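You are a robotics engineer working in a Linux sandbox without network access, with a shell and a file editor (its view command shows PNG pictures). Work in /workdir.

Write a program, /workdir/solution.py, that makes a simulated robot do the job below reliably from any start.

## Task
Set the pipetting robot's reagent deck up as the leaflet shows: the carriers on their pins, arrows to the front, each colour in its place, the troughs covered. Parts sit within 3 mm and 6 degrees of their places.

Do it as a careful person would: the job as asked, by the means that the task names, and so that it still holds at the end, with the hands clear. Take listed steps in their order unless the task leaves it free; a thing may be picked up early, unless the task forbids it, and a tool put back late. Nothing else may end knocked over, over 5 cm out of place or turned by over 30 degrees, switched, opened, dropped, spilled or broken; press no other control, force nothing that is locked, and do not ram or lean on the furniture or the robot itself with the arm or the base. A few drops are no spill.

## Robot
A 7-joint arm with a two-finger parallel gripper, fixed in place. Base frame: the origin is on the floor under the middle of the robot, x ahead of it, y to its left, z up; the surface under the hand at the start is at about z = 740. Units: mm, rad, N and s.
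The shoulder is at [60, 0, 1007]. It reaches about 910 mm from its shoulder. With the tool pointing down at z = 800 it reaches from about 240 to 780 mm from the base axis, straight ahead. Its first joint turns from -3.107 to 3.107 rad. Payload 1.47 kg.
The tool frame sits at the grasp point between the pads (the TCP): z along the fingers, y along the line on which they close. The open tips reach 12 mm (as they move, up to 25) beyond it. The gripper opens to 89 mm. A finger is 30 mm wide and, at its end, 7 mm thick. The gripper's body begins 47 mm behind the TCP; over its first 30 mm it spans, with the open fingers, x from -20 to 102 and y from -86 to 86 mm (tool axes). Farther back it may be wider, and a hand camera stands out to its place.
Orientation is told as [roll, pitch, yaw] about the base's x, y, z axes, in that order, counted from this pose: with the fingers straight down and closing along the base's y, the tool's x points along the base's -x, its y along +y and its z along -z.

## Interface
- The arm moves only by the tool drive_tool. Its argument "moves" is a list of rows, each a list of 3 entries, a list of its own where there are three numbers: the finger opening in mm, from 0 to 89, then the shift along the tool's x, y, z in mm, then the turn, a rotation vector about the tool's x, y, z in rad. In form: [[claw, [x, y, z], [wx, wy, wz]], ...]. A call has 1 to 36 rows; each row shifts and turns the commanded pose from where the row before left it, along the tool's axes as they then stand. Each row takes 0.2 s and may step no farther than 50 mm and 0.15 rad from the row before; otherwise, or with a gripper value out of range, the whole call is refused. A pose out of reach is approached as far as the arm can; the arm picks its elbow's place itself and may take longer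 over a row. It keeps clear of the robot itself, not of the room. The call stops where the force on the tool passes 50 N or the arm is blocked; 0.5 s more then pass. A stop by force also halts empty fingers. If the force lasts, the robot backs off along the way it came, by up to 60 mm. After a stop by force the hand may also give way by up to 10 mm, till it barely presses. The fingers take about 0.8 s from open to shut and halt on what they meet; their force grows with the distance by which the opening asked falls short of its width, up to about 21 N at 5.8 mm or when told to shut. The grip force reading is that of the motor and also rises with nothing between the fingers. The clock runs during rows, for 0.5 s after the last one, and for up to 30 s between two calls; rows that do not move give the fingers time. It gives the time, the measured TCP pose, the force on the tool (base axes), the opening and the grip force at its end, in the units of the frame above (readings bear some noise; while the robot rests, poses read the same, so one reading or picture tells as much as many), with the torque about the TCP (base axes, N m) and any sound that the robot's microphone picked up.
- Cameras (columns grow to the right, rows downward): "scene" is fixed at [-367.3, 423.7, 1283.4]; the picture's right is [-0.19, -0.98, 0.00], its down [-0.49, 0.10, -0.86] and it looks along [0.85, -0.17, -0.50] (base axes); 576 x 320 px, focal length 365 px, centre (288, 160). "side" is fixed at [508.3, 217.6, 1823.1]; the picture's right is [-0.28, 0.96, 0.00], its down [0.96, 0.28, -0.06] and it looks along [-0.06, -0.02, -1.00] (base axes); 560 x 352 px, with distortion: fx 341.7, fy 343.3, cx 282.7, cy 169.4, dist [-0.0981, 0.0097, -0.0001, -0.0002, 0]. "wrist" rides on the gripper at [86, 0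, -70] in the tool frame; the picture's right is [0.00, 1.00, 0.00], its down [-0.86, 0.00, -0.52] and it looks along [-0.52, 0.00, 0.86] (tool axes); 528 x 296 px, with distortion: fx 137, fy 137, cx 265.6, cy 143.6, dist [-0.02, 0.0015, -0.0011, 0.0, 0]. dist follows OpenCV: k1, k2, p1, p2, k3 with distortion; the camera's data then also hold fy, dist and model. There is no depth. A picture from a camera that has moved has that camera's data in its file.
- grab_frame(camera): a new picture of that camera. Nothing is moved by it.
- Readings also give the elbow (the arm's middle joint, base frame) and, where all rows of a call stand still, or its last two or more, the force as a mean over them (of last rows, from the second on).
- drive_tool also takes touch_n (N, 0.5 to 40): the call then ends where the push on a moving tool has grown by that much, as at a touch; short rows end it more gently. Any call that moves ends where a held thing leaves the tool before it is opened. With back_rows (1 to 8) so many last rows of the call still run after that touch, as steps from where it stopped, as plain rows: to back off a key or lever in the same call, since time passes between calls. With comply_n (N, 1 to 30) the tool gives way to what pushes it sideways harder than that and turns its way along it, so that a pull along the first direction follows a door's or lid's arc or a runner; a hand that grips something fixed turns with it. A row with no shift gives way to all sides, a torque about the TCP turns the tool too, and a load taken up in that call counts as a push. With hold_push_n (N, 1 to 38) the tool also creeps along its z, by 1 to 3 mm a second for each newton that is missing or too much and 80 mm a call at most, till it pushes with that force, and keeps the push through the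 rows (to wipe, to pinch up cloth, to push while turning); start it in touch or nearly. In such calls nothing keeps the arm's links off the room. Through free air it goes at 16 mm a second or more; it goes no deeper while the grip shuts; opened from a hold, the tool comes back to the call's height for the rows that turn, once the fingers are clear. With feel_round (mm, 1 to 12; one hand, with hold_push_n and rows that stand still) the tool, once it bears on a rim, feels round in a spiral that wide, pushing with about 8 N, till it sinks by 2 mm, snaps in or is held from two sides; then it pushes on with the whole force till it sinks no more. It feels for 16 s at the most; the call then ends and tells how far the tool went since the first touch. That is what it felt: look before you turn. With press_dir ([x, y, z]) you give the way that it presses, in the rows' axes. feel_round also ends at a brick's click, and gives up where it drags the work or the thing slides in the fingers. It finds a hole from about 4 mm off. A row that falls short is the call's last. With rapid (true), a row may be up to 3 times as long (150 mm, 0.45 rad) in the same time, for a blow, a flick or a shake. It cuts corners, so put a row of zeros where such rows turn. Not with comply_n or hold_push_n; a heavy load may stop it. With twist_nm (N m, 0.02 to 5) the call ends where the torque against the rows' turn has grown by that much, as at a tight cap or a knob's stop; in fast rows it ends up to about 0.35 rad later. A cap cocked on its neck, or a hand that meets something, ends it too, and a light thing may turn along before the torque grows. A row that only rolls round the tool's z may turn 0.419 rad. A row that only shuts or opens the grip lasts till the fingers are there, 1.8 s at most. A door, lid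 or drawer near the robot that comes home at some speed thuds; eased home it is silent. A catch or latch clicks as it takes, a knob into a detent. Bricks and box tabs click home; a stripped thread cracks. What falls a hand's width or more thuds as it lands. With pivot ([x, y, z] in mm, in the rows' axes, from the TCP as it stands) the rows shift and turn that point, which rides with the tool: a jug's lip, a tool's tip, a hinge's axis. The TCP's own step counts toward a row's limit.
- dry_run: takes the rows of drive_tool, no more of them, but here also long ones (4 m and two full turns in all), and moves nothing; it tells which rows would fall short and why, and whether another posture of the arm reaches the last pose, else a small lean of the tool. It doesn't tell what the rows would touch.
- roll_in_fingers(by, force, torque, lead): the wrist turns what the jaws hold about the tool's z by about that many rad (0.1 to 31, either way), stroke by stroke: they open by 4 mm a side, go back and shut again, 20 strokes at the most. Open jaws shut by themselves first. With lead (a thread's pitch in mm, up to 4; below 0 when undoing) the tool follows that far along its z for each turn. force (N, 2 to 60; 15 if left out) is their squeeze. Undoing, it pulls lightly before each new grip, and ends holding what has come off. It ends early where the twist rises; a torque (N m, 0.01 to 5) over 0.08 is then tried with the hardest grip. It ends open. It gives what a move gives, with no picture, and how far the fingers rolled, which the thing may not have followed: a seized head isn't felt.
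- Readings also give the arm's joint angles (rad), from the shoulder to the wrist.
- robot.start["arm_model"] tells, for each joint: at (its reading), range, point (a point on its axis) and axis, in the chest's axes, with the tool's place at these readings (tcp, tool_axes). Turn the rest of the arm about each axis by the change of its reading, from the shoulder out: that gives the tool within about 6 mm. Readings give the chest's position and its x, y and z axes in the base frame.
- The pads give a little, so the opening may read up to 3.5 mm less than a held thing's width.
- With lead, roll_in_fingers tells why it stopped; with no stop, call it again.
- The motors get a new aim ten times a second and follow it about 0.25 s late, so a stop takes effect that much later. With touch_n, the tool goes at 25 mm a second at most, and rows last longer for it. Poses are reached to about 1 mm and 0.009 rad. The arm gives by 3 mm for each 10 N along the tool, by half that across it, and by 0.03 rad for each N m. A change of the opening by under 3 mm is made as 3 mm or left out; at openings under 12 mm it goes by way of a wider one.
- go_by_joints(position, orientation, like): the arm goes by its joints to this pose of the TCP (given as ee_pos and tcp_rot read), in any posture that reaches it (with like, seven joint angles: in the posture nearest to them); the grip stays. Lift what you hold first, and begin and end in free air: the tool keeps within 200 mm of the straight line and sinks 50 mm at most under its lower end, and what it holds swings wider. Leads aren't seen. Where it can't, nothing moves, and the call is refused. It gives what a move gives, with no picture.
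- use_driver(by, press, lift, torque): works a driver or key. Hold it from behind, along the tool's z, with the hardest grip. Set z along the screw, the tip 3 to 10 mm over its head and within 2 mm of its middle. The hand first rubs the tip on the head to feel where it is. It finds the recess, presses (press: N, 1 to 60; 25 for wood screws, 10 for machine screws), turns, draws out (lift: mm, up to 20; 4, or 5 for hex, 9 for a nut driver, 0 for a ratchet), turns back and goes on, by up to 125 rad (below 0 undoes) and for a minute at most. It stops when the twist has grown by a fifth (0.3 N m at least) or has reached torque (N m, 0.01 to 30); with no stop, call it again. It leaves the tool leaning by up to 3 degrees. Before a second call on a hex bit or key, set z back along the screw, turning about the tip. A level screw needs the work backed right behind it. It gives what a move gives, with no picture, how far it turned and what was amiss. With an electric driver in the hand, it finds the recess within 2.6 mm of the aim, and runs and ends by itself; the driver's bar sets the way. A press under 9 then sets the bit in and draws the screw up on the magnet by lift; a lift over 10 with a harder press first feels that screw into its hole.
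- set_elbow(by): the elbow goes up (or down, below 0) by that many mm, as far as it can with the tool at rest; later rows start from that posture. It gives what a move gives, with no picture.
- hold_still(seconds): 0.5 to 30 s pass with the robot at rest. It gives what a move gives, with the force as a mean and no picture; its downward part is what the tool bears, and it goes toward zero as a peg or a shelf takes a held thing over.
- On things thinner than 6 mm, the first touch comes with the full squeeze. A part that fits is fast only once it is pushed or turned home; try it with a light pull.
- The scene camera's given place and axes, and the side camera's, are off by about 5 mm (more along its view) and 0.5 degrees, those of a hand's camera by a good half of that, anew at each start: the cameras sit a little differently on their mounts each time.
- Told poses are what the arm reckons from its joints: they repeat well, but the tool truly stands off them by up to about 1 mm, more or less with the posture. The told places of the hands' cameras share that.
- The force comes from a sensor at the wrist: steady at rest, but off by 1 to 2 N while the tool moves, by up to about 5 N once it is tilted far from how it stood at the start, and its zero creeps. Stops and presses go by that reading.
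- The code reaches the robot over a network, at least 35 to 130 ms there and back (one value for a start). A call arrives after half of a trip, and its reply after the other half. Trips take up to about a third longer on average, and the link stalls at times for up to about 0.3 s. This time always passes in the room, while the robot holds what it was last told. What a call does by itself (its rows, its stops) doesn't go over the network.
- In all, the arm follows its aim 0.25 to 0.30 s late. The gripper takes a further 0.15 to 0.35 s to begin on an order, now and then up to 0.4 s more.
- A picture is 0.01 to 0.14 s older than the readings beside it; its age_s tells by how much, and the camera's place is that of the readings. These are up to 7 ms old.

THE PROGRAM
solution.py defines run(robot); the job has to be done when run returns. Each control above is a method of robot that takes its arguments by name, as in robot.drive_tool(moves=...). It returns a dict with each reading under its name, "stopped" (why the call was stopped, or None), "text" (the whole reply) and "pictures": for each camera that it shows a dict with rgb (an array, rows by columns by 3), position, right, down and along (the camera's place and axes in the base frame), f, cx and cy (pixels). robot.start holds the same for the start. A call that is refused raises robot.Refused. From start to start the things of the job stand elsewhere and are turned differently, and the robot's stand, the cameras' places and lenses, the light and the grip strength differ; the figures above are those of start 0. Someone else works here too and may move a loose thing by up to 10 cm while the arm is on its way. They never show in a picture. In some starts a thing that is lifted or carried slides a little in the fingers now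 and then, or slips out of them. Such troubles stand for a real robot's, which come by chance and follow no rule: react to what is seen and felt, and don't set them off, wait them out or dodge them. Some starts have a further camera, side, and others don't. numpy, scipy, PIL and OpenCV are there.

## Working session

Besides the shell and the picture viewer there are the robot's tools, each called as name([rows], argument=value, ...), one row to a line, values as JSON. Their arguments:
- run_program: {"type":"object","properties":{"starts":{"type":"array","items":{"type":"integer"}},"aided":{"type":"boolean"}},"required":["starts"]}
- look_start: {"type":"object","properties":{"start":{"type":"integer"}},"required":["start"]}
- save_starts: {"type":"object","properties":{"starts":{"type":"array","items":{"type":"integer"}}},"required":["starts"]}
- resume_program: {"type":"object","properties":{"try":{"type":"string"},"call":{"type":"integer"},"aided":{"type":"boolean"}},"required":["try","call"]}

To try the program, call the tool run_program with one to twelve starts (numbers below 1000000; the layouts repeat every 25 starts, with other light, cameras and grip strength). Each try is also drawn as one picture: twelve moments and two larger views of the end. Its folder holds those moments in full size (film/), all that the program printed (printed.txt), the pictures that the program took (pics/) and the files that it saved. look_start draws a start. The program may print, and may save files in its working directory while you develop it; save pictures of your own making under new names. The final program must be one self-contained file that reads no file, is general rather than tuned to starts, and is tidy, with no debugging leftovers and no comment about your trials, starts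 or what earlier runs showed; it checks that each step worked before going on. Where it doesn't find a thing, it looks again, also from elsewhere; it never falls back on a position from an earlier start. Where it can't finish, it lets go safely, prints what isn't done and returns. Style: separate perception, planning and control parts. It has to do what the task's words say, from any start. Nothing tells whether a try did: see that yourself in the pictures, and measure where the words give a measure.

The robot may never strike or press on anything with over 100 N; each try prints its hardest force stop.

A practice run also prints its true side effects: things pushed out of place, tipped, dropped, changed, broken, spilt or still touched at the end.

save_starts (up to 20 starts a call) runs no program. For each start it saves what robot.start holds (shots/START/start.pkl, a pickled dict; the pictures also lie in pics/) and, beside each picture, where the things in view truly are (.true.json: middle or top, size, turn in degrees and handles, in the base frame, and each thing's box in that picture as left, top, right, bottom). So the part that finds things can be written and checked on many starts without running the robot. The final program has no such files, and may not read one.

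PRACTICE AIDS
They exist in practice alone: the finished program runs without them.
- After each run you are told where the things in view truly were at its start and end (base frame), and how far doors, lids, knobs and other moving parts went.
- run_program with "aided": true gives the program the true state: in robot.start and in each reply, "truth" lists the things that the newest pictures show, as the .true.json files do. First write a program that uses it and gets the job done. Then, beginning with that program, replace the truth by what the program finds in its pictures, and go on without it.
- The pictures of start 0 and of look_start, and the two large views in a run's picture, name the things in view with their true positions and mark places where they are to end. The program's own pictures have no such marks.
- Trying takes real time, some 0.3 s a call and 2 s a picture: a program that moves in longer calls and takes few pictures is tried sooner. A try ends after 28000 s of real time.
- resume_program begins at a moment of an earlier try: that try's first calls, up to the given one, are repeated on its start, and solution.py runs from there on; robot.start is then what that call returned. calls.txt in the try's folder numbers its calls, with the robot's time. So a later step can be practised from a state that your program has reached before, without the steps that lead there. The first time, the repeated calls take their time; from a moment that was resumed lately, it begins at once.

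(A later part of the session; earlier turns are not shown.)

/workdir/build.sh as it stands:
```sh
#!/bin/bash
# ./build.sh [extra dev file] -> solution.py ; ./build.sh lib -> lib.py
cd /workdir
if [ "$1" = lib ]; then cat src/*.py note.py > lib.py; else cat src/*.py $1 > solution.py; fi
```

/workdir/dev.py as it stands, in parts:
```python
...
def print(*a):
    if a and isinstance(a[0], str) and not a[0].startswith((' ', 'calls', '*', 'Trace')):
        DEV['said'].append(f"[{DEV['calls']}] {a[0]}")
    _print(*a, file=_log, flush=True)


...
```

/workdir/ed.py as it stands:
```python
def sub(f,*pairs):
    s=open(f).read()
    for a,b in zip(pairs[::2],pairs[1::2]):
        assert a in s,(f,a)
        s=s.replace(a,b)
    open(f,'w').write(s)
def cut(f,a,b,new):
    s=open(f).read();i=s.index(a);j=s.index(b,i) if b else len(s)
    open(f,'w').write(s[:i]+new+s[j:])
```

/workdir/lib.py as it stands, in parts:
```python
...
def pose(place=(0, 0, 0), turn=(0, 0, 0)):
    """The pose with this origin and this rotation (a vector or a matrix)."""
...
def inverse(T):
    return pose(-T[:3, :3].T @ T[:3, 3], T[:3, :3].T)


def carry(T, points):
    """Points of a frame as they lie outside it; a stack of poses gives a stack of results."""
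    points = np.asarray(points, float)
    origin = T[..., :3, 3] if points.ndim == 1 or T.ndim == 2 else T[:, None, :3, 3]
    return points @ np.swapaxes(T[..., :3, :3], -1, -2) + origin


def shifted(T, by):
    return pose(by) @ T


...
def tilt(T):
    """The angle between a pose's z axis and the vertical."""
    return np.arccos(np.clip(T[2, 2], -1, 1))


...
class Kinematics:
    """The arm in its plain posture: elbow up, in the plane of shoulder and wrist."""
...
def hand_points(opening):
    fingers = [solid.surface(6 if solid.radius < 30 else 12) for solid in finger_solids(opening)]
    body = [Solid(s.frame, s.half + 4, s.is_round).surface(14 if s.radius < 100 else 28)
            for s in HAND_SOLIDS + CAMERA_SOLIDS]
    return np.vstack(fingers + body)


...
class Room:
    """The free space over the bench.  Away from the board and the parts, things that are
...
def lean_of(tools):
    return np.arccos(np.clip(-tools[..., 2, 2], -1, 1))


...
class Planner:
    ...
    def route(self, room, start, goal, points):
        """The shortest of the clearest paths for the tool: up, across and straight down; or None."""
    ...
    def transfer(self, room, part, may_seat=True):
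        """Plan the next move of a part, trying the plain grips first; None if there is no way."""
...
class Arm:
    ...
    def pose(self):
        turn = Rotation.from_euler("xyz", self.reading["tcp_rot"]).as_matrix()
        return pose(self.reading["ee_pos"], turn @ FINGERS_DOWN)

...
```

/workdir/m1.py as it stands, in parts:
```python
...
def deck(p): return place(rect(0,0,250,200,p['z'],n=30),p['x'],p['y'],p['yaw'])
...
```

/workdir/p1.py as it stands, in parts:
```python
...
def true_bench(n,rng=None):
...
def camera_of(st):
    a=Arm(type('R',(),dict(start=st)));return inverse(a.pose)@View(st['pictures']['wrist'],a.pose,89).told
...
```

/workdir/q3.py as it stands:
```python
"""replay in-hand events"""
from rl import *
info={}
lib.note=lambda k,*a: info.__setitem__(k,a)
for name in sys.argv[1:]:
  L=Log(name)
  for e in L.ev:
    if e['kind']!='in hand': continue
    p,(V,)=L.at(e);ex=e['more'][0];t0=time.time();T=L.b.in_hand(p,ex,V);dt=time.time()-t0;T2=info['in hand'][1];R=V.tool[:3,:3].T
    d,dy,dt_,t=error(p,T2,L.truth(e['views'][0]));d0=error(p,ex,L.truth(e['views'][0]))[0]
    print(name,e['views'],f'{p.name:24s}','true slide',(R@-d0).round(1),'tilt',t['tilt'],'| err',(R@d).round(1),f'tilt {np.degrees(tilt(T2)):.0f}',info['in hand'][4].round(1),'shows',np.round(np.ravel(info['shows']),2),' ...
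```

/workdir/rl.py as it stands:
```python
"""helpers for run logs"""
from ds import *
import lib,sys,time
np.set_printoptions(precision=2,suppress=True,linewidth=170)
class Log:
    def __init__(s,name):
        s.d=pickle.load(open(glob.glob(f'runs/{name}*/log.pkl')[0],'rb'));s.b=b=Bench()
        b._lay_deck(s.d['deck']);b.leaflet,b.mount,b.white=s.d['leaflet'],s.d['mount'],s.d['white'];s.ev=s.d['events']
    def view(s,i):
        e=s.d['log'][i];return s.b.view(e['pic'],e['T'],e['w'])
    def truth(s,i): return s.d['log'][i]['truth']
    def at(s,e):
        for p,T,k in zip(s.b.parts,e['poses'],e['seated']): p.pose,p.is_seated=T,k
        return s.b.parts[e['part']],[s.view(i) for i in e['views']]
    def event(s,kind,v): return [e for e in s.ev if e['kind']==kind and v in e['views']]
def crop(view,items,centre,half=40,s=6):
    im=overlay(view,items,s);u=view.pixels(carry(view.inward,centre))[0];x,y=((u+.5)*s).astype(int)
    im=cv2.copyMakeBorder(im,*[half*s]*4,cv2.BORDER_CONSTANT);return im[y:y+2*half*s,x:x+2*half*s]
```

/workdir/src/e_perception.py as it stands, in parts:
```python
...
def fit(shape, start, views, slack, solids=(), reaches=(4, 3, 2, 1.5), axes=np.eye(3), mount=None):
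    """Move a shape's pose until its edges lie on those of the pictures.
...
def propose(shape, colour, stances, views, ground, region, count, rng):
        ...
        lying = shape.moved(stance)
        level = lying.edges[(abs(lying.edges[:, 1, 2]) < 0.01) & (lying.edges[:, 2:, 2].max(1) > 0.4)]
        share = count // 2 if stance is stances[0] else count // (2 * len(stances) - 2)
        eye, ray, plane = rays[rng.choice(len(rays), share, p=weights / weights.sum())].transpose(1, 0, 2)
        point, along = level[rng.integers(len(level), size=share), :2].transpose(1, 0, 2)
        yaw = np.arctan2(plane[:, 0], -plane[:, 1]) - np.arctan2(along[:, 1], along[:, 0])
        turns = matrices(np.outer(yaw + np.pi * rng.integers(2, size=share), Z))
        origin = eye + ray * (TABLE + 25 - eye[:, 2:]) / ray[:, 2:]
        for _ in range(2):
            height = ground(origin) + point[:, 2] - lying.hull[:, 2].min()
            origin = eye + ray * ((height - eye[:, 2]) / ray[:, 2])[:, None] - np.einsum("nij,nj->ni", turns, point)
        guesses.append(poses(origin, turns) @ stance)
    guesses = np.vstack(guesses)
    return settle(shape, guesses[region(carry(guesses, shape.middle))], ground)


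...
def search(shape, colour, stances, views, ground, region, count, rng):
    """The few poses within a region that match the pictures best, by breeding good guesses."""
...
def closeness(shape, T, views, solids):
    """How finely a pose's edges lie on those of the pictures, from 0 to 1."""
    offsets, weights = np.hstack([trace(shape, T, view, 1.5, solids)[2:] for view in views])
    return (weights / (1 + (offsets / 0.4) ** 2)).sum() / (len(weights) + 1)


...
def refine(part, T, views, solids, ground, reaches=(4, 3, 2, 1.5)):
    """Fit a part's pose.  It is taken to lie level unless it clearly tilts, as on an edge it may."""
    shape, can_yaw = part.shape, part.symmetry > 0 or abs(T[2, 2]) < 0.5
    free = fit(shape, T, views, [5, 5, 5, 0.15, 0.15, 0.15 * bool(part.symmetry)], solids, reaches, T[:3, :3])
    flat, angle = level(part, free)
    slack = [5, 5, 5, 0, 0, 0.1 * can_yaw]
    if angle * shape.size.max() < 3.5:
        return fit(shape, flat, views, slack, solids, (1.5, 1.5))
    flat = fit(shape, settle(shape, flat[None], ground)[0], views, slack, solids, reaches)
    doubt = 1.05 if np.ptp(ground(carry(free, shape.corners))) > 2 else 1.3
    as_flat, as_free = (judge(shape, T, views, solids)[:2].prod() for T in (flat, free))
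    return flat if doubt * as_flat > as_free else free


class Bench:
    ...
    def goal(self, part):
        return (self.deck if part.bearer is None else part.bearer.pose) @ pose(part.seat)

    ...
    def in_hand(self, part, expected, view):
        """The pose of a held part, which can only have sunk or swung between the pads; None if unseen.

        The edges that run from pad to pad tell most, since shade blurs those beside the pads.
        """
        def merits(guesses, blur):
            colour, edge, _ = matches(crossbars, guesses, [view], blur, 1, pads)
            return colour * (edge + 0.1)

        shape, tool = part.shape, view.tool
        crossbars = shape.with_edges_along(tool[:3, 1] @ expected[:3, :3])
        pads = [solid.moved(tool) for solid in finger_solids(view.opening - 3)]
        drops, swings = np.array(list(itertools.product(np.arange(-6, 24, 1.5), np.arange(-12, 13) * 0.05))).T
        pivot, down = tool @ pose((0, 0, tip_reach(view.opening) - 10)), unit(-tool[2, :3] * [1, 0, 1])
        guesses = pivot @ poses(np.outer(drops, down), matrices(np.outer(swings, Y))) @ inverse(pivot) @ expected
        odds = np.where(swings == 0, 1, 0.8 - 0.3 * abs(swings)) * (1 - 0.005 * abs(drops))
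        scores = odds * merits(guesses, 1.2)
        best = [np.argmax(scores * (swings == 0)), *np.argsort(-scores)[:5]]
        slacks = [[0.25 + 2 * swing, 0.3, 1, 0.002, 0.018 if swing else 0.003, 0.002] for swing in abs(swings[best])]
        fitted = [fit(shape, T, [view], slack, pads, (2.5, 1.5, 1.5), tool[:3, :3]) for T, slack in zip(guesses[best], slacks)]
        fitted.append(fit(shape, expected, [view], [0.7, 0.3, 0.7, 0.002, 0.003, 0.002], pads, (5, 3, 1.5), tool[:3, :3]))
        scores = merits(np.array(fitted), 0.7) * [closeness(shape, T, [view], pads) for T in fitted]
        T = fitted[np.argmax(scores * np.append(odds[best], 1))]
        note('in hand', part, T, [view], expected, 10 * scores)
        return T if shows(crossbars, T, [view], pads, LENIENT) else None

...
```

```bash
cd /workdir; export OMP_NUM_THREADS=1 OPENBLAS_NUM_THREADS=1; python3 - <<'E'
from ed import *
sub('src/e_perception.py','''0.7) * [closeness(shape, T, [view], pads) for T in fitted]''','''0.7) * np.sqrt([closeness(shape, T, [view], pads) for T in fitted])''','np.where(swings == 0, 1, 0.8 - 0.3 * abs(swings))','np.where(swings == 0, 1, 0.72 - 0.2 * abs(swings))')
E
./build.sh lib; python3 q3.py 012_start217 012_start206 012_start200 011_start221 011_start203 011_start205 > o3_after.txt
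cat > c3.py <<'E'
import re,numpy as np
E=[]
for b in open('/workdir/o3_after.txt'):
    g=np.array(re.search(r'err \[(.*?)\]',b).group(1).split(),float);t=[int(x) for x in re.findall(r'tilt (\d+)',b)];E.append(g)
    if abs(g).max()>1.7 or abs(t[0]-t[1])>2 or 'NONE' in b: print(b[4:].rstrip()[:190])
print(np.sqrt((np.array(E)**2).mean(0)),np.median(abs(np.array(E)),0))
E
python3 c3.py; cat q9.py; cat p1.py
```

```text
start217 [116] tip rack                 true slide [-4.4  0.7  3.6] tilt 0 | err [ 2.7 -0.9 -2.1] tilt 0 [0.9 0.9 1.3 0.9 1.  0.8 1.3] shows [ 0.56  0.38 23.  ]  0.2s
start221 [114] tip rack                 true slide [ 2.  -0.4  1.1] tilt 11 | err [-2.   0.5 -0.7] tilt 0 [1.1 1.4 1.5 1.3 1.4 1.5 1.1] shows [ 0.66  0.19 18.  ]  0.2s
start221 [115] tip rack                 true slide [ 1.8 -1.1  1.3] tilt 11 | err [-1.8  1.2 -0.9] tilt 0 [1.1 1.4 1.4 1.4 1.3 1.3 1.1] shows [ 0.66  0.19 18.  ]  0.2s
start221 [116] tip rack                 true slide [ 1.9 -0.4  1.8] tilt 11 | err [-1.6  0.6 -1.6] tilt 0 [1.1 1.5 1.5 1.5 1.5 1.6 1.1] shows [ 0.66  0.19 18.  ]  0.1s
start221 [117] tip rack                 true slide [ 1.3 -0.4  1.8] tilt 11 | err [-2.6  0.4  3. ] tilt 5 [1.  1.5 1.6 1.5 1.5 1.4 1. ] shows [ 0.71  0.34 18.  ]  0.2s
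start205 [103] green vial               true slide [-0.1 -0.3 -2.4] tilt 1 | err [-0.7  0.2  2. ] tilt 0 [1.5 1.5 1.4 1.4 1.4 1.3 1.5] shows [ 0.55  0.38 20.  ]  0.1s
[0.83377243 0.47016893 0.86282709] [0.6 0.3 0.5]
"""replay find / confirm events: q9.py filter log..."""
from rl import *
import collections,resource
info={}
lib.note=lambda k,*a: info.__setitem__(k,a)
st=collections.defaultdict(list);rng=np.random.default_rng(1);t0=time.time()
for name in sys.argv[2:]:
  L=Log(name);cache={};view=L.view
  def cached(i):
    for k in list(cache)[:-16]: del cache[k]
    cache[i]=cache.pop(i,None) or view(i);return cache[i]
  L.view=cached
  for e in L.ev:
    if e['kind']=='in hand' or e['T'] is None or sys.argv[1] not in L.b.parts[e['part']].name+'.' or not e['views']: continue
    p,Vs=L.at(e);truth=[t for i in e['views'][::-1] for t in L.truth(i)];old=p.pose
    if e['kind']=='find':
        ok=L.b.find(p,Vs,None if old is None else p.middle,130);T=info['find'][1]
    else:
        ok=L.b.is_there(p,Vs);T=info['confirm'][1]
    s=np.ravel(info['shows'])
    try:d,dy,dt,t=error(p,T,truth)
    except Exception: continue
    key=(e['kind'],kind(p.name));st[key].append(np.r_[norm(d),abs(dt),s])
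    if not ok or norm(d)>(2.2 if e['kind']=='find' else 3.5) or abs(dt)>3 and e['kind']=='find': print(name[4:],e['kind'],e['views'][:3],p.name,ok,d.round(1),f'{dy:.0f} {dt:.0f} true tilt',t['tilt'],s)
    if e['kind']=='confirm' and norm(d)<3:
        a=rng.uniform(0,7);p.pose=shifted(old,rng.uniform(12,60)*np.array([np.cos(a),np.sin(a),0]));T=0
        if L.b.is_there(p,Vs): print('  FALSE confirm',p.name,e['views'],(p.pose-old)[:2,3],np.ravel(info['shows']))
for k,a in sorted(st.items()):
    a=np.array(a);print(k,len(a),'err',np.percentile(a[:,0],[50,90]).round(1),'c',np.percentile(a[:,2],[0,10,50]),'e',np.percentile(a[:,3],[0,10,50]))
print(time.time()-t0,resource.getrusage(0).ru_maxrss/1e3)
"""plan the whole job from the true layout"""
from ds import *
import lib,time,sys,json
np.set_printoptions(precision=2,suppress=True,linewidth=170)
def layout(n):
    st=pickle.load(open(f'shots/{n}/start.pkl','rb'));th={}
    for f in glob.glob(f'shots/{n}/**/*.true.json',recursive=True):
        j=json.load(open(f));j=j['things'] if isinstance(j,dict) and 'things' in j else j
        for t in j: th[t['name'],tuple(t['centre'])]=t
    return st,list(th.values())
def true_bench(n,rng=None):
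    st,th=layout(n);b=Bench();d=dict(truth=th);b._lay_deck(deck_truth(d))
    b.leaflet=b.deck@pose((15,170,0))
    lf=tr(d,'leaflet') or [t for t in th if 'leaflet' in t['name']]
    if lf:
        T=pose((*lf[0]['centre'][:2],740),Z*np.radians(lf[0]['yaw']));b.leaflet=T@pose((0,-96,0))
    if n+100 in ALL:
        dd=load(n+100);b.leaflet=truth_pose(tr(dd,'deck leaflet')[0])@pose((0,-96.5,0))
    pool={}
    for t in th: pool.setdefault(t['name'],[]).append(t)
    if rng is not None:
        for v in pool.values(): rng.shuffle(v)
    for p in b.parts:
        t=pool[kind(p.name)].pop(0);c=np.array(t['centre']);R=spin(Z*np.radians(t['yaw']))
        if t['tilt']>170: R=R@UPSIDE_DOWN
        elif t['tilt']>80: R=R@ON_SIDE[0]
        elif t['tilt']:
            x,y,_=carry(inverse(b.deck),c);out=min([(abs(x-410),X),(abs(y+150),-Y),(abs(y-120),Y)],key=lambda e:e[0])[1]
            R=spin(np.cross(Z,b.deck[:3,:3]@out)*np.radians(t['tilt']))@R
        T=shifted(R,c)@pose(-p.shape.middle);p.pose=settle(p.shape,T[None],b.floor)[0]
    return st,b
def camera_of(st):
    a=Arm(type('R',(),dict(start=st)));return inverse(a.pose)@View(st['pictures']['wrist'],a.pose,89).told
if __name__=='__main__':
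    info={}
    lib.note=lambda k,*a: info.__setitem__(k,a)
    for n in map(int,sys.argv[1:]):
        sys.stdout.flush()
        st,b=true_bench(n);pl=Planner(Kinematics(st),b,camera_of(st));print('==',n)
        for p in b.parts:
            for k in range(4):
                t0=time.time();room=Room(b,p);t1=time.time();plan=pl.transfer(room,p);t2=time.time()
                if plan is None: print('  NO PLAN',p.name);break
                put=plan.target@plan.grip
                held=np.vstack([hand_points(plan.width),carry(inverse(plan.grip),p.shape.corners)])
                r=pl.route(room,shifted(plan.pick,Z*60),shifted(put,Z*45),held);t3=time.time()
                v=pl.viewpoint(room,carry(p.pose,p.shape.corners),170,0,0);t4=time.time()
                _,_,tw,tk=info['transfer'];gc=plan.cost
                odd=not plan.is_seat or lean_of(plan.pick)>.01 or tk>.4 or r is None or v is None or tw
                if odd or len(sys.argv)==2:
                  print(f'  {p.name:24s} {"seat" if plan.is_seat else "PARK"} w{plan.width:.0f} lean {lean_of(plan.pick):.2f}->{lean_of(put):.2f} tw {tw} grip {plan.grip[:3,3]} take {tk:.2f} g {gc:.2f} {info["destination"][1][:4]} route {r and len(r)} view {v is not None} t {t1-t0:.1f} {t2-t1:.1f} {t3-t2:.1f} {t4-t3:.1f}')
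                p.pose=plan.target
                if plan.is_seat: break
```

```bash
cd /workdir; export OMP_NUM_THREADS=1 OPENBLAS_NUM_THREADS=1; (timeout 560 python3 q9.py . 012_start201 012_start217 > o9.txt 2>&1 &) ; cat > p2.py <<'E'
"""plan odd cases from true layouts"""
from p1 import *
info={}
lib.note=lambda k,*a: info.__setitem__(k,a)
def chain(pl,b,p):
    for k in range(5):
        t0=time.time();room=Room(b,p);plan=pl.transfer(room,p);t2=time.time()
        if plan is None: print('  NO PLAN',p.name);break
        put=plan.target@plan.grip
        held=np.vstack([hand_points(plan.width),carry(inverse(plan.grip),p.shape.corners)])
        r=pl.route(room,shifted(plan.pick,Z*20),shifted(put,Z*45),held);t3=time.time()
        D=inverse(b.deck)
        print(f'  {p.name:14s} {"seat" if plan.is_seat else "PARK"} w{plan.width:.0f} lean {lean_of(plan.pick):.2f}->{lean_of(put):.2f} z {(D@plan.pick)[:2,2]} take {info["transfer"][3]:.2f} g {plan.cost:.2f} to {(D@plan.target)[:3,3].round(0)} tilt {tilt(plan.target):.2f} route {r and len(r)} t {t2-t0:.1f} {t3-t2:.1f}',flush=True)
        p.pose=plan.target
        if plan.is_seat: break
if __name__=='__main__':
  for n in map(int,sys.argv[1:]):
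    for case in range(3):
        st,b=true_bench(n);pl=Planner(Kinematics(st),b,camera_of(st))
        for p in b.parts[:7]: p.pose=b.goal(p);p.is_seated=True
        p=max(b.parts[7:11],key=lambda p:tilt(p.pose));print('==',n,case,carry(inverse(b.deck),p.middle).round(0),(inverse(b.deck)@p.pose)[:3,2])
        if case==1: p.pose=p.pose@pose(2*p.shape.middle,X*np.pi);print(' flipped')
        if case==2: p.pose=b.deck@pose((225,30,8+59),X*np.pi);print(' on cap')
        chain(pl,b,p)
E
timeout 560 python3 p2.py 1 21; cat o9.txt
```

```text
== 1 0 [439. -20.   9.] [-0.05 -1.    0.  ]
  green vial     PARK w18 lean 0.00->0.00 z [-0. -0.] take 0.48 g 4.56 to [199.  45.  17.] tilt 1.57 route 9 t 5.9 0.0
  green vial     seat w18 lean 0.79->0.79 z [-0.61  0.35] take 0.34 g 2.57 to [ 0. 18. 28.] tilt 0.00 route 30 t 0.9 0.0
== 1 1 [439. -20.   9.] [-0.05 -1.    0.  ]
 flipped
  green vial     PARK w18 lean 0.00->0.00 z [ 0. -0.] take 0.48 g 4.57 to [314.  45.  17.] tilt 1.57 route 13 t 11.0 0.0
  green vial     seat w18 lean 0.79->0.79 z [0.71 0.  ] take 0.35 g 2.57 to [ 0. 18. 28.] tilt 0.00 route 18 t 0.8 0.0
== 1 2 [439. -20.   9.] [-0.05 -1.    0.  ]
 on cap
  green vial     PARK w18 lean 1.05->0.52 z [-0.84 -0.22] take 0.27 g 5.89 to [314.  45.  17.] tilt 1.57 route 31 t 10.7 0.0
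  green vial     seat w18 lean 0.79->0.79 z [ 0.71 -0.  ] take 0.35 g 2.57 to [ 0. 18. 28.] tilt 0.00 route 18 t 0.8 0.0
== 21 0 [439. -21.   9.] [-0. -1.  0.]
  green vial     PARK w18 lean 0.00->0.00 z [-0. -0.] take 0.84 g 4.90 to [-315.   56.   17.] tilt 1.57 route 27 t 12.4 0.1
  green vial     seat w18 lean 0.79->0.79 z [0.35 0.61] take 0.34 g 2.55 to [-0. 18. 28.] tilt 0.00 route 17 t 0.8 0.0
== 21 1 [439. -21.   9.] [-0. -1.  0.]
 flipped
  green vial     PARK w18 lean 0.00->0.00 z [ 0. -0.] take 0.84 g 4.91 to [-341.   15.   17.] tilt 1.57 route 29 t 6.2 0.1
  green vial     seat w18 lean 0.79->0.79 z [-0.61 -0.35] take 0.36 g 2.55 to [-0. 18. 28.] tilt 0.00 route 27 t 0.8 0.0
== 21 2 [439. -21.   9.] [-0. -1.  0.]
 on cap
  green vial     PARK w18 lean 0.52->1.05 z [ 0.35 -0.35] take 0.30 g 10.34 to [-286.   45.   17.] tilt 1.57 route 17 t 9.6 0.0
  green vial     PARK w18 lean 0.00->0.00 z [-0.  0.] take 0.35 g 4.42 to [-341.   15.   17.] tilt 1.57 route 24 t 11.6 0.0
  green vial     seat w18 lean 0.79->0.79 z [-0.61 -0.35] take 0.36 g 2.55 to [-0. 18. 28.] tilt 0.00 route 27 t 0.7 0.0
```

```bash
cd /workdir; export OMP_NUM_THREADS=1 OPENBLAS_NUM_THREADS=1; python3 - <<'E'
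from ed import *
sub('p2.py',"if case==2: p.pose=b.deck@pose((225,30,8+59),X*np.pi);print(' on cap')","p.pose=pose(p.middle,Z*np.pi/2)@shifted(p.pose,-p.middle)","range(3)","range(2)")
E
timeout 500 python3 p2.py 1 21; sleep 120; cat o9.txt
```

```text
== 1 0 [439. -20.   9.] [-0.05 -1.    0.  ]
  green vial     PARK w18 lean 0.00->0.00 z [ 0. -0.] take 0.39 g 4.46 to [199.  45.  17.] tilt 1.57 route 11 t 12.2 0.0
  green vial     seat w18 lean 0.79->0.79 z [-0.61  0.35] take 0.34 g 2.57 to [ 0. 18. 28.] tilt 0.00 route 30 t 0.8 0.0
== 1 1 [439. -20.   9.] [-0.05 -1.    0.  ]
 flipped
  green vial     seat w18 lean 0.79->0.79 z [ 0.71 -0.04] take 0.42 g 2.72 to [ 0. 18. 28.] tilt 0.00 route 19 t 0.8 0.0
== 21 0 [439. -21.   9.] [-0. -1.  0.]
  green vial     PARK w18 lean 0.00->0.00 z [ 0. -0.] take 0.43 g 4.49 to [-315.   56.   17.] tilt 1.57 route 36 t 5.0 0.1
  green vial     seat w18 lean 0.79->0.79 z [0.35 0.61] take 0.34 g 2.55 to [-0. 18. 28.] tilt 0.00 route 17 t 0.8 0.0
== 21 1 [439. -21.   9.] [-0. -1.  0.]
 flipped
  green vial     PARK w18 lean 0.52->1.05 z [0.5 0. ] take 0.43 g 5.32 to [-345.   45.    8.] tilt 0.00 route 23 t 9.1 0.0
  green vial     seat w18 lean 0.00->0.00 z [0. 0.] take 0.27 g 0.33 to [ 0. 18. 28.] tilt 0.00 route 12 t 0.7 0.0
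start201 find [1, 2, 3] tip carrier True [-3.4 -1.  -1.1] 0 0 true tilt 0 [  0.93   0.6  158.  ]
start201 find [1, 2, 3] lid of the white trough True [-1.3 -1.1  1.9] 0 0 true tilt 0 [  0.85   0.47 116.  ]
start201 find [1, 2, 3] lid of the brown trough True [-1.3 -1.1  1.9] 0 0 true tilt 0 [  0.85   0.47 116.  ]
start201 find [1, 2, 3] red vial True [-1.1 -1.6  1.6] 0 0 true tilt 0 [ 0.7   0.43 62.  ]
start201 find [1, 2, 3] yellow vial True [-2.2 -2.   0.6] -0 0 true tilt 0 [ 0.84  0.57 62.  ]
start201 find [1, 2, 3] blue vial True [-0.  -1.9  2.2] 0 0 true tilt 0 [ 0.67  0.38 63.  ]
start201 find [1, 2, 3] tip rack True [-2.9  0.7 -1. ] -0 0 true tilt 0 [ 0.72  0.48 65.  ]
start201 find [1, 2, 3] trough carrier True [-3.9 -1.1 -2.1] 1 0 true tilt 0 [  0.85   0.48 160.  ]
start201 find [1, 2, 3] vial carrier True [-3.7 -1.  -1.3] 0 0 true tilt 0 [  0.95   0.65 131.  ]
start201 find [1, 2, 3] white trough True [-1.3 -0.8  2.3] 1 0 true tilt 0 [  0.87   0.45 105.  ]
start201 find [1, 2, 3] used tip cup True [-0.8 -1.8  3.4] 0 0 true tilt 0 [ 0.86  0.39 76.  ]
start201 find [15, 16] trough carrier True [-3.5 -0.6 -1.6] 1 0 true tilt 0 [  0.78   0.52 160.  ]
start201 find [20, 21] trough carrier True [-2.1 -0.1 -0.8] 1 0 true tilt 0 [  0.77   0.62 157.  ]
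start201 confirm [21] white trough True [-3.1 -2.7  2.2] 1 0 true tilt 0 [ 0.74  0.46 85.  ]
start201 confirm [20] lid of the white trough True [-4.2  3.1  2.3] 2 0 true tilt 0 [  0.76   0.4  110.  ]
start201 find [21] red vial False [-3.2 -1.   0.2] -0 0 true tilt 0 [ 0.57  0.22 54.  ]
start201 find [20] green vial False [-0.9 -1.   0.1] 0 1 true tilt 89 [ 0.62  0.21 53.  ]
start201 confirm [20, 21] used tip cup True [-1.8 -1.1  3.1] 0 0 true tilt 0 [ 0.89  0.47 75.  ]
start201 confirm [22] white trough True [-5.4 -2.5  2.1] 0 0 true tilt 0 [ 0.69  0.36 96.  ]
start201 confirm [22] lid of the white trough True [-6.   1.6  2.3] 1 0 true tilt 0 [ 0.73  0.41 92.  ]
start201 confirm [22] lid of the brown trough True [-3.5 -1.1  1.8] 0 0 true tilt 0 [ 0.88  0.48 89.  ]
start201 confirm [22] red vial True [-2.6 -2.7  1.4] 0 0 true tilt 0 [ 0.69  0.37 59.  ]
start201 confirm [22] used tip cup True [-0.3 -3.1  2.9] 0 0 true tilt 0 [ 0.87  0.47 73.  ]
start201 find [25, 26] trough carrier True [-1.8 -1.4 -0.7] 0 0 true tilt 0 [  0.87   0.6  185.  ]
start201 find [27, 28] vial carrier True [-3.1 -0.9 -1.4] 0 0 true tilt 0 [  0.97   0.7  134.  ]
start201 find [32, 33] vial carrier True [-2.9 -1.  -0.6] 1 0 true tilt 0 [  0.96   0.66 159.  ]
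start201 find [34, 35] tip carrier True [-3.  -1.1 -1.8] 0 0 true tilt 0 [  0.95   0.7  161.  ]
start201 find [39, 40] tip carrier True [-2.3 -1.6 -0.7] 0 0 true tilt 0 [  0.92   0.6  192.  ]
start201 find [41, 42] white trough True [-2.5 -0.1 -0.8] 1 0 true tilt 0 [ 0.9   0.58 80.  ]
start201 confirm [41] tip rack True [-3.   2.2  0.8] 0 0 true tilt 0 [ 0.81  0.39 60.  ]
start201 confirm [43] tip rack True [-3.   2.   1.5] 0 0 true tilt 0 [ 0.77  0.39 65.  ]
start201 find [46, 47] white trough True [-2.6 -0.6 -0.7] 0 0 true tilt 0 [ 0.9   0.59 74.  ]
start201 find [48, 49] brown trough True [-2.3  0.4 -0.8] 1 0 true tilt 0 [ 0.84  0.56 74.  ]
start201 confirm [48] lid of the white trough True [-2.5  2.3  2.2] 1 0 true tilt 0 [ 0.86  0.51 84.  ]
start201 find [48] green vial False [-0.8 -1.1 -0.3] 0 1 true tilt 89 [ 0.66  0.21 54.  ]
start201 confirm [50] lid of the white trough True [-3.1  3.1  2.4] 1 0 true tilt 0 [ 0.81  0.44 84.  ]
start201 confirm [50] tip rack True [-4.1  1.9  1.1] 0 0 true tilt 0 [ 0.74  0.48 50.  ]
  FALSE confirm brown trough [51] [-43.67 -20.27] [ 0.78  0.64 80.  ]
start201 find [55, 56] lid of the white trough True [-2.2  0.8 -0.9] 1 0 true tilt 0 [ 0.95  0.56 92.  ]
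start201 find [56] green vial True [ 2.8 -0.1  2.9] 0 1 true tilt 89 [ 0.76  0.33 55.  ]
start201 confirm [57] green vial False [ 0.1 -0.6  2.2] -0 1 true tilt 89 [ 0.73  0.27 54.  ]
start201 find [57] green vial True [6.4 6.9 7.7] 0 1 true tilt 89 [ 0.71  0.28 60.  ]
start201 find [57] green vial True [4.4 4.9 6. ] -0 1 true tilt 89 [ 0.72  0.28 59.  ]
start201 confirm [57] tip rack True [-3.4  0.7  0.6] 0 0 true tilt 0 [ 0.85  0.46 49.  ]
start201 find [58, 59] lid of the white trough True [-2.1  0.8 -0.6] 1 0 true tilt 0 [ 0.95  0.55 92.  ]
start201 confirm [59] green vial True [9.9 4.9 7.6] -0 1 true tilt 89 [ 0.75  0.32 54.  ]
start201 find [59] green vial True [4.9 0.2 4.1] 0 1 true tilt 89 [ 0.75  0.33 55.  ]
start201 find [60] green vial True [-2.5 -1.2  0. ] -0 1 true tilt 89 [ 0.77  0.31 58.  ]
start201 confirm [60] tip rack True [-3.6  0.7  0.6] 0 0 true tilt 0 [ 0.83  0.48 49.  ]
start201 find [63, 64] lid of the white trough True [-2.6 -1.  -0.6] 0 0 true tilt 0 [ 0.93  0.56 92.  ]
start201 find [65] green vial False [-0.1 -0.6  0.2] -0 7 true tilt 89 [ 0.51  0.17 35.  ]
start201 confirm [67] used tip cup True [-0.7 -1.6  3.3] -0 0 true tilt 0 [ 0.86  0.31 73.  ]
start201 find [70, 71] lid of the brown trough True [-2.1 -0.8 -0.7] 0 0 true tilt 0 [ 0.95  0.54 92.  ]
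start201 find [72, 73] red vial True [-2.1 -1.3 -0.4] -0 0 true tilt 0 [ 0.68  0.5  57.  ]
start201 find [77, 78] red vial True [-2.2 -0.8 -0.2] -0 0 true tilt 0 [ 0.64  0.5  46.  ]
start201 find [84, 85] yellow vial True [-2.6 -0.4 -0.2] -0 0 true tilt 0 [ 0.67  0.52 45.  ]
start201 find [88, 89] green vial True [-1.9  0.1 -1.2] 0 1 true tilt 89 [ 0.89  0.42 63.  ]
start201 find [101, 102, 103] green vial True [-1.4 -0.7  2.2] -0 0 true tilt 180 [ 0.7   0.44 61.  ]
start201 find [101, 102, 103] blue vial True [-0.2 -1.7  2.5] -0 0 true tilt 0 [ 0.66  0.37 63.  ]
start201 find [101, 102, 103] tip rack True [-2.8  0.7 -1. ] 0 0 true tilt 0 [ 0.7   0.52 57.  ]
start201 find [101, 102, 103] used tip cup True [-0.3 -1.7  3.8] -0 0 true tilt 0 [ 0.86  0.38 77.  ]
start201 find [117, 118] green vial True [-2.3 -0.7 -0.4] 0 -0 true tilt 180 [ 0.81  0.5  55.  ]
start201 confirm [117] used tip cup True [ 0.8 -0.   3.8] 0 0 true tilt 0 [ 0.81  0.42 72.  ]
start201 confirm [117] tip rack True [-3.4  1.6  0.2] 0 0 true tilt 0 [ 0.73  0.44 50.  ]
start201 find [124, 125] green vial True [-2.7  0.2 -0.4] 0 -0 true tilt 180 [ 0.78  0.52 54.  ]
start201 confirm [124] used tip cup True [1.  0.2 3.7] 0 0 true tilt 0 [ 0.8   0.44 72.  ]
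start201 confirm [124] tip rack True [-3.3  1.8  0.6] 1 0 true tilt 0 [ 0.71  0.42 50.  ]
start201 confirm [126] green vial True [-3.1  0.1 -2. ] 0 -180 true tilt 180 [ 0.72  0.41 58.  ]
start201 confirm [127] green vial True [-3.4  0.2 -2.3] -0 -180 true tilt 180 [ 0.79  0.42 55.  ]
start201 find [130, 131] green vial True [-2.7 -0.  -0.2] 0 0 true tilt 180 [ 0.83  0.5  55.  ]
start201 confirm [130] used tip cup True [ 1.  -0.   3.8] -0 0 true tilt 0 [ 0.81  0.42 72.  ]
start201 confirm [130] tip rack True [-3.4  1.7  0.2] 0 0 true tilt 0 [ 0.75  0.44 50.  ]
start201 confirm [137] used tip cup True [ 1.  -0.   3.8] 0 0 true tilt 0 [ 0.81  0.41 72.  ]
start201 confirm [139] green vial True [-3.  -0.4 -3.2] -0 -180 true tilt 180 [ 0.7   0.37 53.  ]
start201 confirm [140] green vial True [-3.3 -0.  -3. ] 0 -180 true tilt 180 [ 0.81  0.45 55.  ]
start201 find [144, 145, 146] green vial True [-2.1 -0.3  1.9] -0 -0 true tilt 180 [ 0.71  0.45 61.  ]
start201 find [144, 145, 146] blue vial True [-0.  -1.8  2.5] -0 0 true tilt 0 [ 0.64  0.37 64.  ]
start201 find [144, 145, 146] tip rack True [-2.9  0.4 -0.8] 0 0 true tilt 0 [ 0.73  0.49 56.  ]
start201 find [144, 145, 146] used tip cup True [-0.5 -1.8  3.8] -0 0 true tilt 0 [ 0.87  0.39 78.  ]
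start201 confirm [153] used tip cup True [ 0.6 -0.2  3.7] 0 0 true tilt 0 [ 0.81  0.43 72.  ]
start201 confirm [153] tip rack True [-3.2  1.7  0.2] 0 0 true tilt 0 [ 0.73  0.44 50.  ]
start201 confirm [155] green vial True [-2.7 -0.  -2.6] 0 -180 true tilt 180 [ 0.7   0.37 53.  ]
start201 confirm [156] green vial True [-3.4  0.3 -2.9] 0 -180 true tilt 180 [ 0.84  0.44 55.  ]
start201 find [160, 161] green vial True [-2.5 -0.1 -0.2] 0 -0 true tilt 180 [ 0.8   0.51 54.  ]
start201 confirm [160] used tip cup True [ 0.5 -0.2  3.7] -0 0 true tilt 0 [ 0.81  0.42 73.  ]
start201 find [168, 169] green vial True [-2.3 -0.2 -0.6] -0 -0 true tilt 180 [ 0.74  0.51 55.  ]
```

```bash
cd /workdir; export OMP_NUM_THREADS=1 OPENBLAS_NUM_THREADS=1; pkill -f q9.py; python3 - <<'E'
from ed import *
sub('src/e_perception.py','''    free = fit(shape, T, views, [5, 5, 5, 0.15, 0.15, 0.15 * bool(part.symmetry)], solids, reaches, T[:3, :3])
''','''    slack = [*(5 - 3.5 * abs(T[2, :3])), 0.15, 0.15, 0.15 * bool(part.symmetry)]
    free = fit(shape, T, views, slack, solids, reaches, T[:3, :3])
''','slack = [5, 5, 5, 0, 0, 0.1 * can_yaw]','slack = [5, 5, 1.5, 0, 0, 0.1 * can_yaw]')
E
./build.sh lib; timeout 500 python3 q9.py "green vial" 012_start201 2>&1 | grep -v "180" | cut -c1-150; ./build.sh dev.py
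```

```text
start201 find [20] green vial False [-0.9 -0.5 -0.3] -0 1 true tilt 89 [ 0.62  0.21 56.  ]
start201 find [48] green vial False [-1.4 -1.5 -0.6] 0 1 true tilt 89 [ 0.69  0.22 57.  ]
start201 find [56] green vial True [ 1.5 -0.3  2.1] 0 1 true tilt 89 [ 0.74  0.32 54.  ]
start201 find [57] green vial True [6.4 6.9 7.7] 0 1 true tilt 89 [ 0.71  0.29 60.  ]
start201 find [57] green vial True [-3.  -2.  -0.7] 0 1 true tilt 89 [ 0.75  0.3  57.  ]
start201 confirm [59] green vial True [9.9 4.9 7.6] -0 1 true tilt 89 [ 0.76  0.32 54.  ]
start201 find [59] green vial True [ 3.8 -0.   3.4] 0 1 true tilt 89 [ 0.79  0.32 54.  ]
start201 find [65] green vial False [-0.3  0.2  0.6] 0 7 true tilt 89 [ 0.52  0.17 35.  ]
start201 find [88, 89] green vial True [-1.9  0.1 -1.2] 0 1 true tilt 89 [ 0.91  0.43 62.  ]
('confirm', 'dye vial') 32 err [3.2 4.4] c [0.52 0.66 0.76] e [0.17 0.28 0.39]
('find', 'dye vial') 26 err [2.3 4.1] c [0.52 0.67 0.77] e [0.17 0.25 0.44]
36.5533504486084 368.496
```

run_program(starts=[226,223,209,202], aided=true)

```text
start 226: the program ran to its end; ended at 1377 s after 502 calls; force stops 0; side effects: none; picture: runs/013_start226/film.png
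truly, at the start (base frame, mm): deck plate middle [475.0, 380.0, 761.0], turned -90.0 degrees; trough carrier middle [458.0, 761.0, 758.0], turned 87.0 degrees; vial carrier middle [475.0, 667.0, 758.0], turned -90.0 degrees; tip carrier middle [475.0, 578.0, 758.0], turned -90.0 degrees; reagent trough middle [531.0, 192.0, 768.0], turned 167.0 degrees; trough lid middle [642.0, 0.0, 751.0], turned -168.0 degrees; reagent trough middle [544.0, 88.0, 768.0], turned -12.0 degrees; trough lid middle [417.0, 138.0, 759.0], turned -146.0 degrees; dye vial middle [336.0, 206.0, 777.0], turned -37.0 degrees; dye vial middle [297.0, 273.0, 769.0], turned -6.0 degrees; dye vial middle [455.0, -59.0, 749.0], turned 177.0 degrees; dye vial middle [314.0, 21.0, 769.0], turned 164.0 degrees; pipette tip rack middle [697.0, 98.0, 763.0], turned -17.0 degrees; used tip cup middle [304.0, 105.0, 767.0], turned -128.0 degrees; draining peg middle [409.0, -160.0, 793.0], turned -90.0 degrees; draining peg middle [361.0, -160.0, 793.0], turned -90.0 degrees
truly, at the end (base frame, mm): deck plate middle [475.0, 380.0, 761.0], turned -90.0 degrees; trough carrier middle [475.0, 462.0, 773.0], turned -90.0 degrees; vial carrier middle [475.0, 381.0, 773.0], turned -90.0 degrees; tip carrier middle [474.0, 298.0, 773.0], turned -90.0 degrees; reagent trough middle [440.0, 463.0, 788.0], turned 90.0 degrees; trough lid middle [440.0, 464.0, 812.0], turned 90.0 degrees; reagent trough middle [510.0, 462.0, 788.0], turned -90.0 degrees; trough lid middle [511.0, 462.0, 812.0], turned -90.0 degrees; dye vial middle [421.0, 381.0, 797.0], turned -34.0 degrees; dye vial middle [457.0, 381.0, 797.0], turned -52.0 degrees; dye vial middle [455.0, -59.0, 749.0], turned 177.0 degrees; dye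 vial middle [529.0, 381.0, 797.0], turned -104.0 degrees; pipette tip rack middle [440.0, 299.0, 791.0], turned 91.0 degrees; used tip cup middle [515.0, 299.0, 795.0], turned -127.0 degrees; deck kit board middle [460.0, 380.0, 752.0], turned -90.0 degrees; deck leaflet middle [754.0, 398.0, 873.0], turned -85.0 degrees
[184] trough carrier: things have moved; [404] green vial: there is no way to grip it; [484] green vial: there is no way to grip it; [494] green vial: there is no way to grip it; [502] Not in place: green vial
rss 596 calls 502 pics 161 cpu 314 sim 1377.2 j3 -1.02 0.44

start 223: the program ran to its end; ended at 865 s after 351 calls; force stops 0; side effects: none; picture: runs/013_start223/film.png
truly, at the start (base frame, mm): deck plate middle [425.0, 230.0, 761.0], turned -90.0 degrees; trough carrier middle [471.0, 636.0, 758.0], turned 92.0 degrees; vial carrier middle [425.0, 517.0, 758.0], turned -90.0 degrees; tip carrier middle [425.0, 428.0, 758.0], turned -90.0 degrees; reagent trough middle [490.0, 77.0, 768.0], turned 94.0 degrees; trough lid middle [377.0, -178.0, 759.0], turned -119.0 degrees; reagent trough middle [495.0, -5.0, 768.0], turned -90.0 degrees; trough lid middle [402.0, -5.0, 759.0], turned -90.0 degrees; dye vial middle [250.0, -52.0, 769.0], turned -34.0 degrees; dye vial middle [245.0, 336.0, 769.0], turned 93.0 degrees; dye vial middle [281.0, -173.0, 777.0], turned -110.0 degrees; dye vial middle [250.0, 132.0, 769.0], turned 34.0 degrees; pipette tip rack middle [686.0, -56.0, 763.0], turned 37.0 degrees; used tip cup middle [257.0, 69.0, 771.0], turned -35.0 degrees; deck kit board middle [410.0, 230.0, 752.0], turned -90.0 degrees
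truly, at the end (base frame, mm): deck plate middle [425.0, 230.0, 761.0], turned -90.0 degrees; trough carrier middle [425.0, 312.0, 773.0], turned -90.0 degrees; vial carrier middle [425.0, 230.0, 773.0], turned -90.0 degrees; tip carrier middle [425.0, 148.0, 773.0], turned -90.0 degrees; reagent trough middle [391.0, 313.0, 788.0], turned 90.0 degrees; trough lid middle [391.0, 312.0, 812.0], turned -90.0 degrees; reagent trough middle [460.0, 312.0, 788.0], turned -90.0 degrees; trough lid middle [460.0, 312.0, 812.0], turned -90.0 degrees; dye vial middle [372.0, 230.0, 797.0], turned -8.0 degrees; dye vial middle [408.0, 231.0, 797.0], turned 35.0 degrees; dye vial middle [444.0, 230.0, 797.0], turned -94.0 degrees; dye vial middle [480.0, 231.0, 797.0], turned 47.0 degrees; pipette tip rack middle [390.0, 147.0, 791.0], turned -90.0 degrees; used tip cup middle [465.0, 148.0, 795.0], turned -5.0 degrees; deck kit board middle [410.0, 230.0, 752.0], turned -90.0 degrees; deck leaflet middle [691.0, 218.0, 873.0], turned -81.0 degrees
[351] The deck is set up.
rss 523 calls 351 pics 109 cpu 133 sim 864.7 j3 -0.36 0.61

start 209: the program ran to its end; ended at 851 s after 366 calls; force stops 0; side effects: none; picture: runs/013_start209/film.png
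truly, at the start (base frame, mm): deck plate middle [491.0, 251.0, 761.0], turned -45.0 degrees; trough carrier middle [248.0, 532.0, 758.0], turned -52.0 degrees; vial carrier middle [289.0, 454.0, 758.0], turned -45.0 degrees; tip carrier middle [368.0, 425.0, 758.0], turned -53.0 degrees; reagent trough middle [665.0, 177.0, 768.0], turned -45.0 degrees; trough lid middle [496.0, 16.0, 755.0], turned 53.0 degrees; reagent trough middle [707.0, 134.0, 768.0], turned -45.0 degrees; trough lid middle [664.0, -5.0, 759.0], turned 55.0 degrees; dye vial middle [706.0, -110.0, 777.0], turned 67.0 degrees; dye vial middle [801.0, 152.0, 769.0], turned -171.0 degrees; dye vial middle [646.0, -97.0, 777.0], turned 9.0 degrees; dye vial middle [557.0, -25.0, 777.0], turned -140.0 degrees; pipette tip rack middle [759.0, 98.0, 771.0], turned -108.0 degrees; used tip cup middle [793.0, 6.0, 775.0], turned -116.0 degrees; deck kit board middle [481.0, 240.0, 752.0], turned -45.0 degrees
truly, at the end (base frame, mm): deck plate middle [491.0, 251.0, 761.0], turned -45.0 degrees; trough carrier middle [434.0, 309.0, 773.0], turned -45.0 degrees; vial carrier middle [492.0, 251.0, 773.0], turned -45.0 degrees; tip carrier middle [550.0, 193.0, 773.0], turned -45.0 degrees; reagent trough middle [409.0, 285.0, 788.0], turned -45.0 degrees; trough lid middle [459.0, 335.0, 812.0], turned -45.0 degrees; reagent trough middle [459.0, 335.0, 788.0], turned -45.0 degrees; trough lid middle [409.0, 285.0, 812.0], turned 135.0 degrees; dye vial middle [454.0, 213.0, 797.0], turned 105.0 degrees; dye vial middle [479.0, 238.0, 797.0], turned -157.0 degrees; dye vial middle [505.0, 264.0, 797.0], turned 69.0 degrees; dye vial middle [530.0, 289.0, 797.0], turned -94.0 degrees; pipette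 tip rack middle [526.0, 169.0, 791.0], turned -45.0 degrees; used tip cup middle [579.0, 221.0, 795.0], turned -102.0 degrees; deck kit board middle [481.0, 240.0, 752.0], turned -45.0 degrees; deck leaflet middle [681.0, 449.0, 873.0], turned -42.0 degrees
[366] The deck is set up.
rss 537 calls 366 pics 118 cpu 139 sim 850.6 j3 -0.44 0.55

start 202: the program ran to its end; ended at 820 s after 379 calls; force stops 0; side effects: none; picture: runs/013_start202/film.png
truly, at the start (base frame, mm): deck plate middle [421.0, 322.0, 761.0], turned -45.0 degrees; trough carrier middle [180.0, 631.0, 758.0], turned -56.0 degrees; vial carrier middle [226.0, 523.0, 758.0], turned -31.0 degrees; tip carrier middle [281.0, 462.0, 758.0], turned -45.0 degrees; reagent trough middle [598.0, 268.0, 768.0], turned -69.0 degrees; trough lid middle [528.0, 182.0, 759.0], turned -45.0 degrees; reagent trough middle [636.0, 205.0, 768.0], turned -45.0 degrees; trough lid middle [590.0, 146.0, 759.0], turned -112.0 degrees; dye vial middle [540.0, 101.0, 777.0], turned 95.0 degrees; dye vial middle [370.0, 146.0, 769.0], turned 76.0 degrees; dye vial middle [705.0, 40.0, 777.0], turned 53.0 degrees; dye vial middle [532.0, 6.0, 777.0], turned 138.0 degrees; pipette tip rack middle [758.0, 183.0, 768.0], turned 1.0 degrees; used tip cup middle [692.0, 134.0, 775.0], turned -58.0 degrees; deck kit board middle [410.0, 311.0, 752.0], turned -45.0 degrees; deck leaflet middle [648.0, 499.0, 873.0], turned -47.0 degrees
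truly, at the end (base frame, mm): deck plate middle [421.0, 322.0, 761.0], turned -45.0 degrees; trough carrier middle [363.0, 380.0, 773.0], turned -45.0 degrees; vial carrier middle [421.0, 322.0, 773.0], turned -45.0 degrees; tip carrier middle [479.0, 264.0, 773.0], turned -45.0 degrees; reagent trough middle [338.0, 356.0, 788.0], turned -45.0 degrees; trough lid middle [338.0, 356.0, 812.0], turned -45.0 degrees; reagent trough middle [388.0, 405.0, 788.0], turned -45.0 degrees; trough lid middle [388.0, 406.0, 812.0], turned -45.0 degrees; dye vial middle [383.0, 284.0, 797.0], turned 135.0 degrees; dye vial middle [409.0, 310.0, 797.0], turned 92.0 degrees; dye vial middle [434.0, 335.0, 797.0], turned 108.0 degrees; dye vial middle [459.0, 360.0, 797.0], turned -174.0 degrees; pipette tip rack middle [455.0, 241.0, 791.0], turned -45.0 degrees; used tip cup middle [507.0, 293.0, 795.0], turned -42.0 degrees; deck kit board middle [410.0, 311.0, 752.0], turned -45.0 degrees; deck leaflet middle [648.0, 499.0, 873.0], turned -47.0 degrees
[188] lid of the brown trough: it slipped out of the fingers; [274] green vial: it slipped out of the fingers; [379] The deck is set up.
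rss 528 calls 379 pics 119 cpu 112 sim 819.8 j3 -0.43 0.41
```

```bash
cd /workdir; grep -E "green vial|STOPPED|SHORT|NEIGH|felt|PARK|^[a-z]" runs/013_start226/dev.txt | cut -c1-200; for r in 223 209 202; do echo == $r; grep -E "STOPPED|SHORT|NEIGH|felt|PARK|^[a-z]" runs/013_start$r/dev.txt | cut -c1-200; done
```

```text
  [33] find green vial v14 @[440. -19.   9.] ERR [ 0.3 -0.5 -0.1] yaw 0 tilt 90/89 c0.77 e0.32 n59
  [44] plan vial carrier PARK w34 lean 0.79->0.79 tw 0 grip [  0. -12.  31.] cost 3.88
  [73] plan vial carrier PARK w34 lean 0.26->0.26 tw 0 grip [ -0. -12.  33.] cost 2.67
  [92] confirm green vial v[31] @[440. -19.   9.] ERR [ 0.7 -0.9 -0.1] yaw -0 tilt 90/89 c0.63 e0.19 n53
  [92] find green vial v[31] @[438. -19.   8.] ERR [ 0.7  1.6 -0.3] yaw -0 tilt 90/89 c0.62 e0.21 n55
  [98] plan trough carrier PARK w40 lean 1.05->0.52 tw 0.5 grip [ 0. 49. 32.] cost 22.79
  [120] plan trough carrier PARK w40 lean 1.05->0.52 tw 0 grip [ 0. 28. 32.] cost 4.70
  [155] find green vial v9 @[439. -19.   8.] ERR [ 0.3  0.5 -0.5] yaw -0 tilt 90/89 c0.78 e0.31 n58
  [161] plan trough carrier PARK w40 lean 0.52->1.05 tw 0 grip [  0.  13. -12.] cost 8.73
  [180] plan trough carrier PARK w40 lean 1.05->0.52 tw 0 grip [ 0. 47. 32.] cost 4.75
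trough carrier: things have moved
  [194] confirm green vial v[62] @[438. -19.   8.] ERR [ 0.8  1.1 -0.5] yaw -0 tilt 90/89 c0.63 e0.23 n55
  [194] find green vial v[62] @[438. -19.   8.] ERR [ 0.6  1.  -0.5] yaw 0 tilt 90/89 c0.64 e0.24 n55
  [218] confirm green vial v[69] @[439. -19.   8.] ERR [ 0.6  0.7 -0.5] yaw -0 tilt 90/89 c0.62 e0.21 n55
  [218] find green vial v[69] @[438. -19.   9.] ERR [0.5 1.6 0.2] yaw 0 tilt 90/89 c0.64 e0.22 n55
  [311] confirm green vial v[98] @[439. -20.   8.] ERR [-0.5  0.1 -0.5] yaw -0 tilt 90/89 c0.79 e0.31 n51
  [311] find green vial v[98] @[439. -16.  10.] ERR [3.1 0.7 1.6] yaw -0 tilt 90/89 c0.80 e0.30 n54
  [315] confirm green vial v[99] @[439. -20.   8.] ERR [-0.2  0.2 -0.5] yaw -0 tilt 90/89 c0.73 e0.30 n56
  [315] find green vial v[99] @[439. -20.   8.] ERR [-0.2  0.3 -0.5] yaw 0 tilt 90/89 c0.73 e0.31 n57
  [404] find green vial v[125, 126] @[439. -19.   8.] ERR [ 0.3  0.3 -0.6] yaw 0 tilt 90/89 c0.91 e0.43 n54
green vial: there is no way to grip it
  [466] felt short -0.2 f [4.5, -3.3, 8.5] None
  [468] SHORT by [ 5.47 -0.99  5.89] [ 0.   -0.01  0.  ] j [ 0.84  0.15 -0.16  2.14  0.02  0.86  0.66]
  [484] find green vial v[151, 152] @[439. -19.   8.] ERR [ 0.5  0.3 -0.9] yaw -0 tilt 90/89 c0.90 e0.43 n57
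green vial: there is no way to grip it
  [494] find green vial v[156, 157] @[439. -19.   8.] ERR [ 0.5  0.2 -0.8] yaw -0 tilt 90/89 c0.91 e0.45 n57
green vial: there is no way to grip it
Not in place: green vial
== 223
  [98] STOPPED drive_tool: stopped in row 4: it sank and bears again, or is held from two sides;  | f [-0.3, -0.4, 1.0] w 55.6 j [0.611, 0.096, -0.222, 2.525, 0.042, 0.52, 0.36]
  [98] felt short -0.2 f [-0.3, -0.4, 1.0] stopped in row 4: it sank and bears again, or is held from t
  [310] felt short -0.9 f [9.1, -6.0, 7.0] None
  [312] SHORT by [ 6.05 -3.29  4.94] [-0.01 -0.01 -0.  ] j [ 0.33  0.42  0.18  1.76 -0.22  1.43 -0.22]
  [335] felt short 6.6 f [7.3, 9.3, 3.8] None
  [337] SHORT by [4.66 3.83 5.39] [ 0.02 -0.03  0.01] j [ 0.18 -0.33  0.28  2.65  0.08  0.79  0.4 ]
== 209
  [211] STOPPED drive_tool: stopped in row 4: it sank and bears again, or is held from two sides;  | f [-0.1, -0.8, 0.5] w 28.0 j [0.386, 0.445, 0.126, 1.868, 0.524, 1.058, 0.977]
  [211] felt short 0.6 f [-0.1, -0.8, 0.5] stopped in row 4: it sank and bears again, or is held from t
== 202
  [142] STOPPED drive_tool: stopped in row 4: it sank and bears again, or is held from two sides;  | f [0.0, -0.4, 0.3] w 28.0 j [0.709, 0.379, 0.192, 2.016, -0.101, 0.759, 0.18]
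  [142] felt short -0.1 f [0.0, -0.4, 0.3] stopped in row 4: it sank and bears again, or is held from t
  [154] NEIGHBOUR blue vial 15.5
  [177] NEIGHBOUR blue vial 14.3
  [186] STOPPED drive_tool: stopped in row 4: the held thing left the tool; the commanded pose is  | f [0.0, -0.4, -0.2] w 0.0 j [0.405, 0.363, -0.101, 1.866, 0.047, 0.913, 0.588]
lid of the brown trough: it slipped out of the fingers
  [272] STOPPED drive_tool: stopped in row 10: the held thing left the tool; the commanded pose is | f [-0.2, -0.2, -0.7] w 0.0 j [0.393, 0.365, 0.101, 1.765, -0.044, 1.009, 0.038]
green vial: it slipped out of the fingers
```

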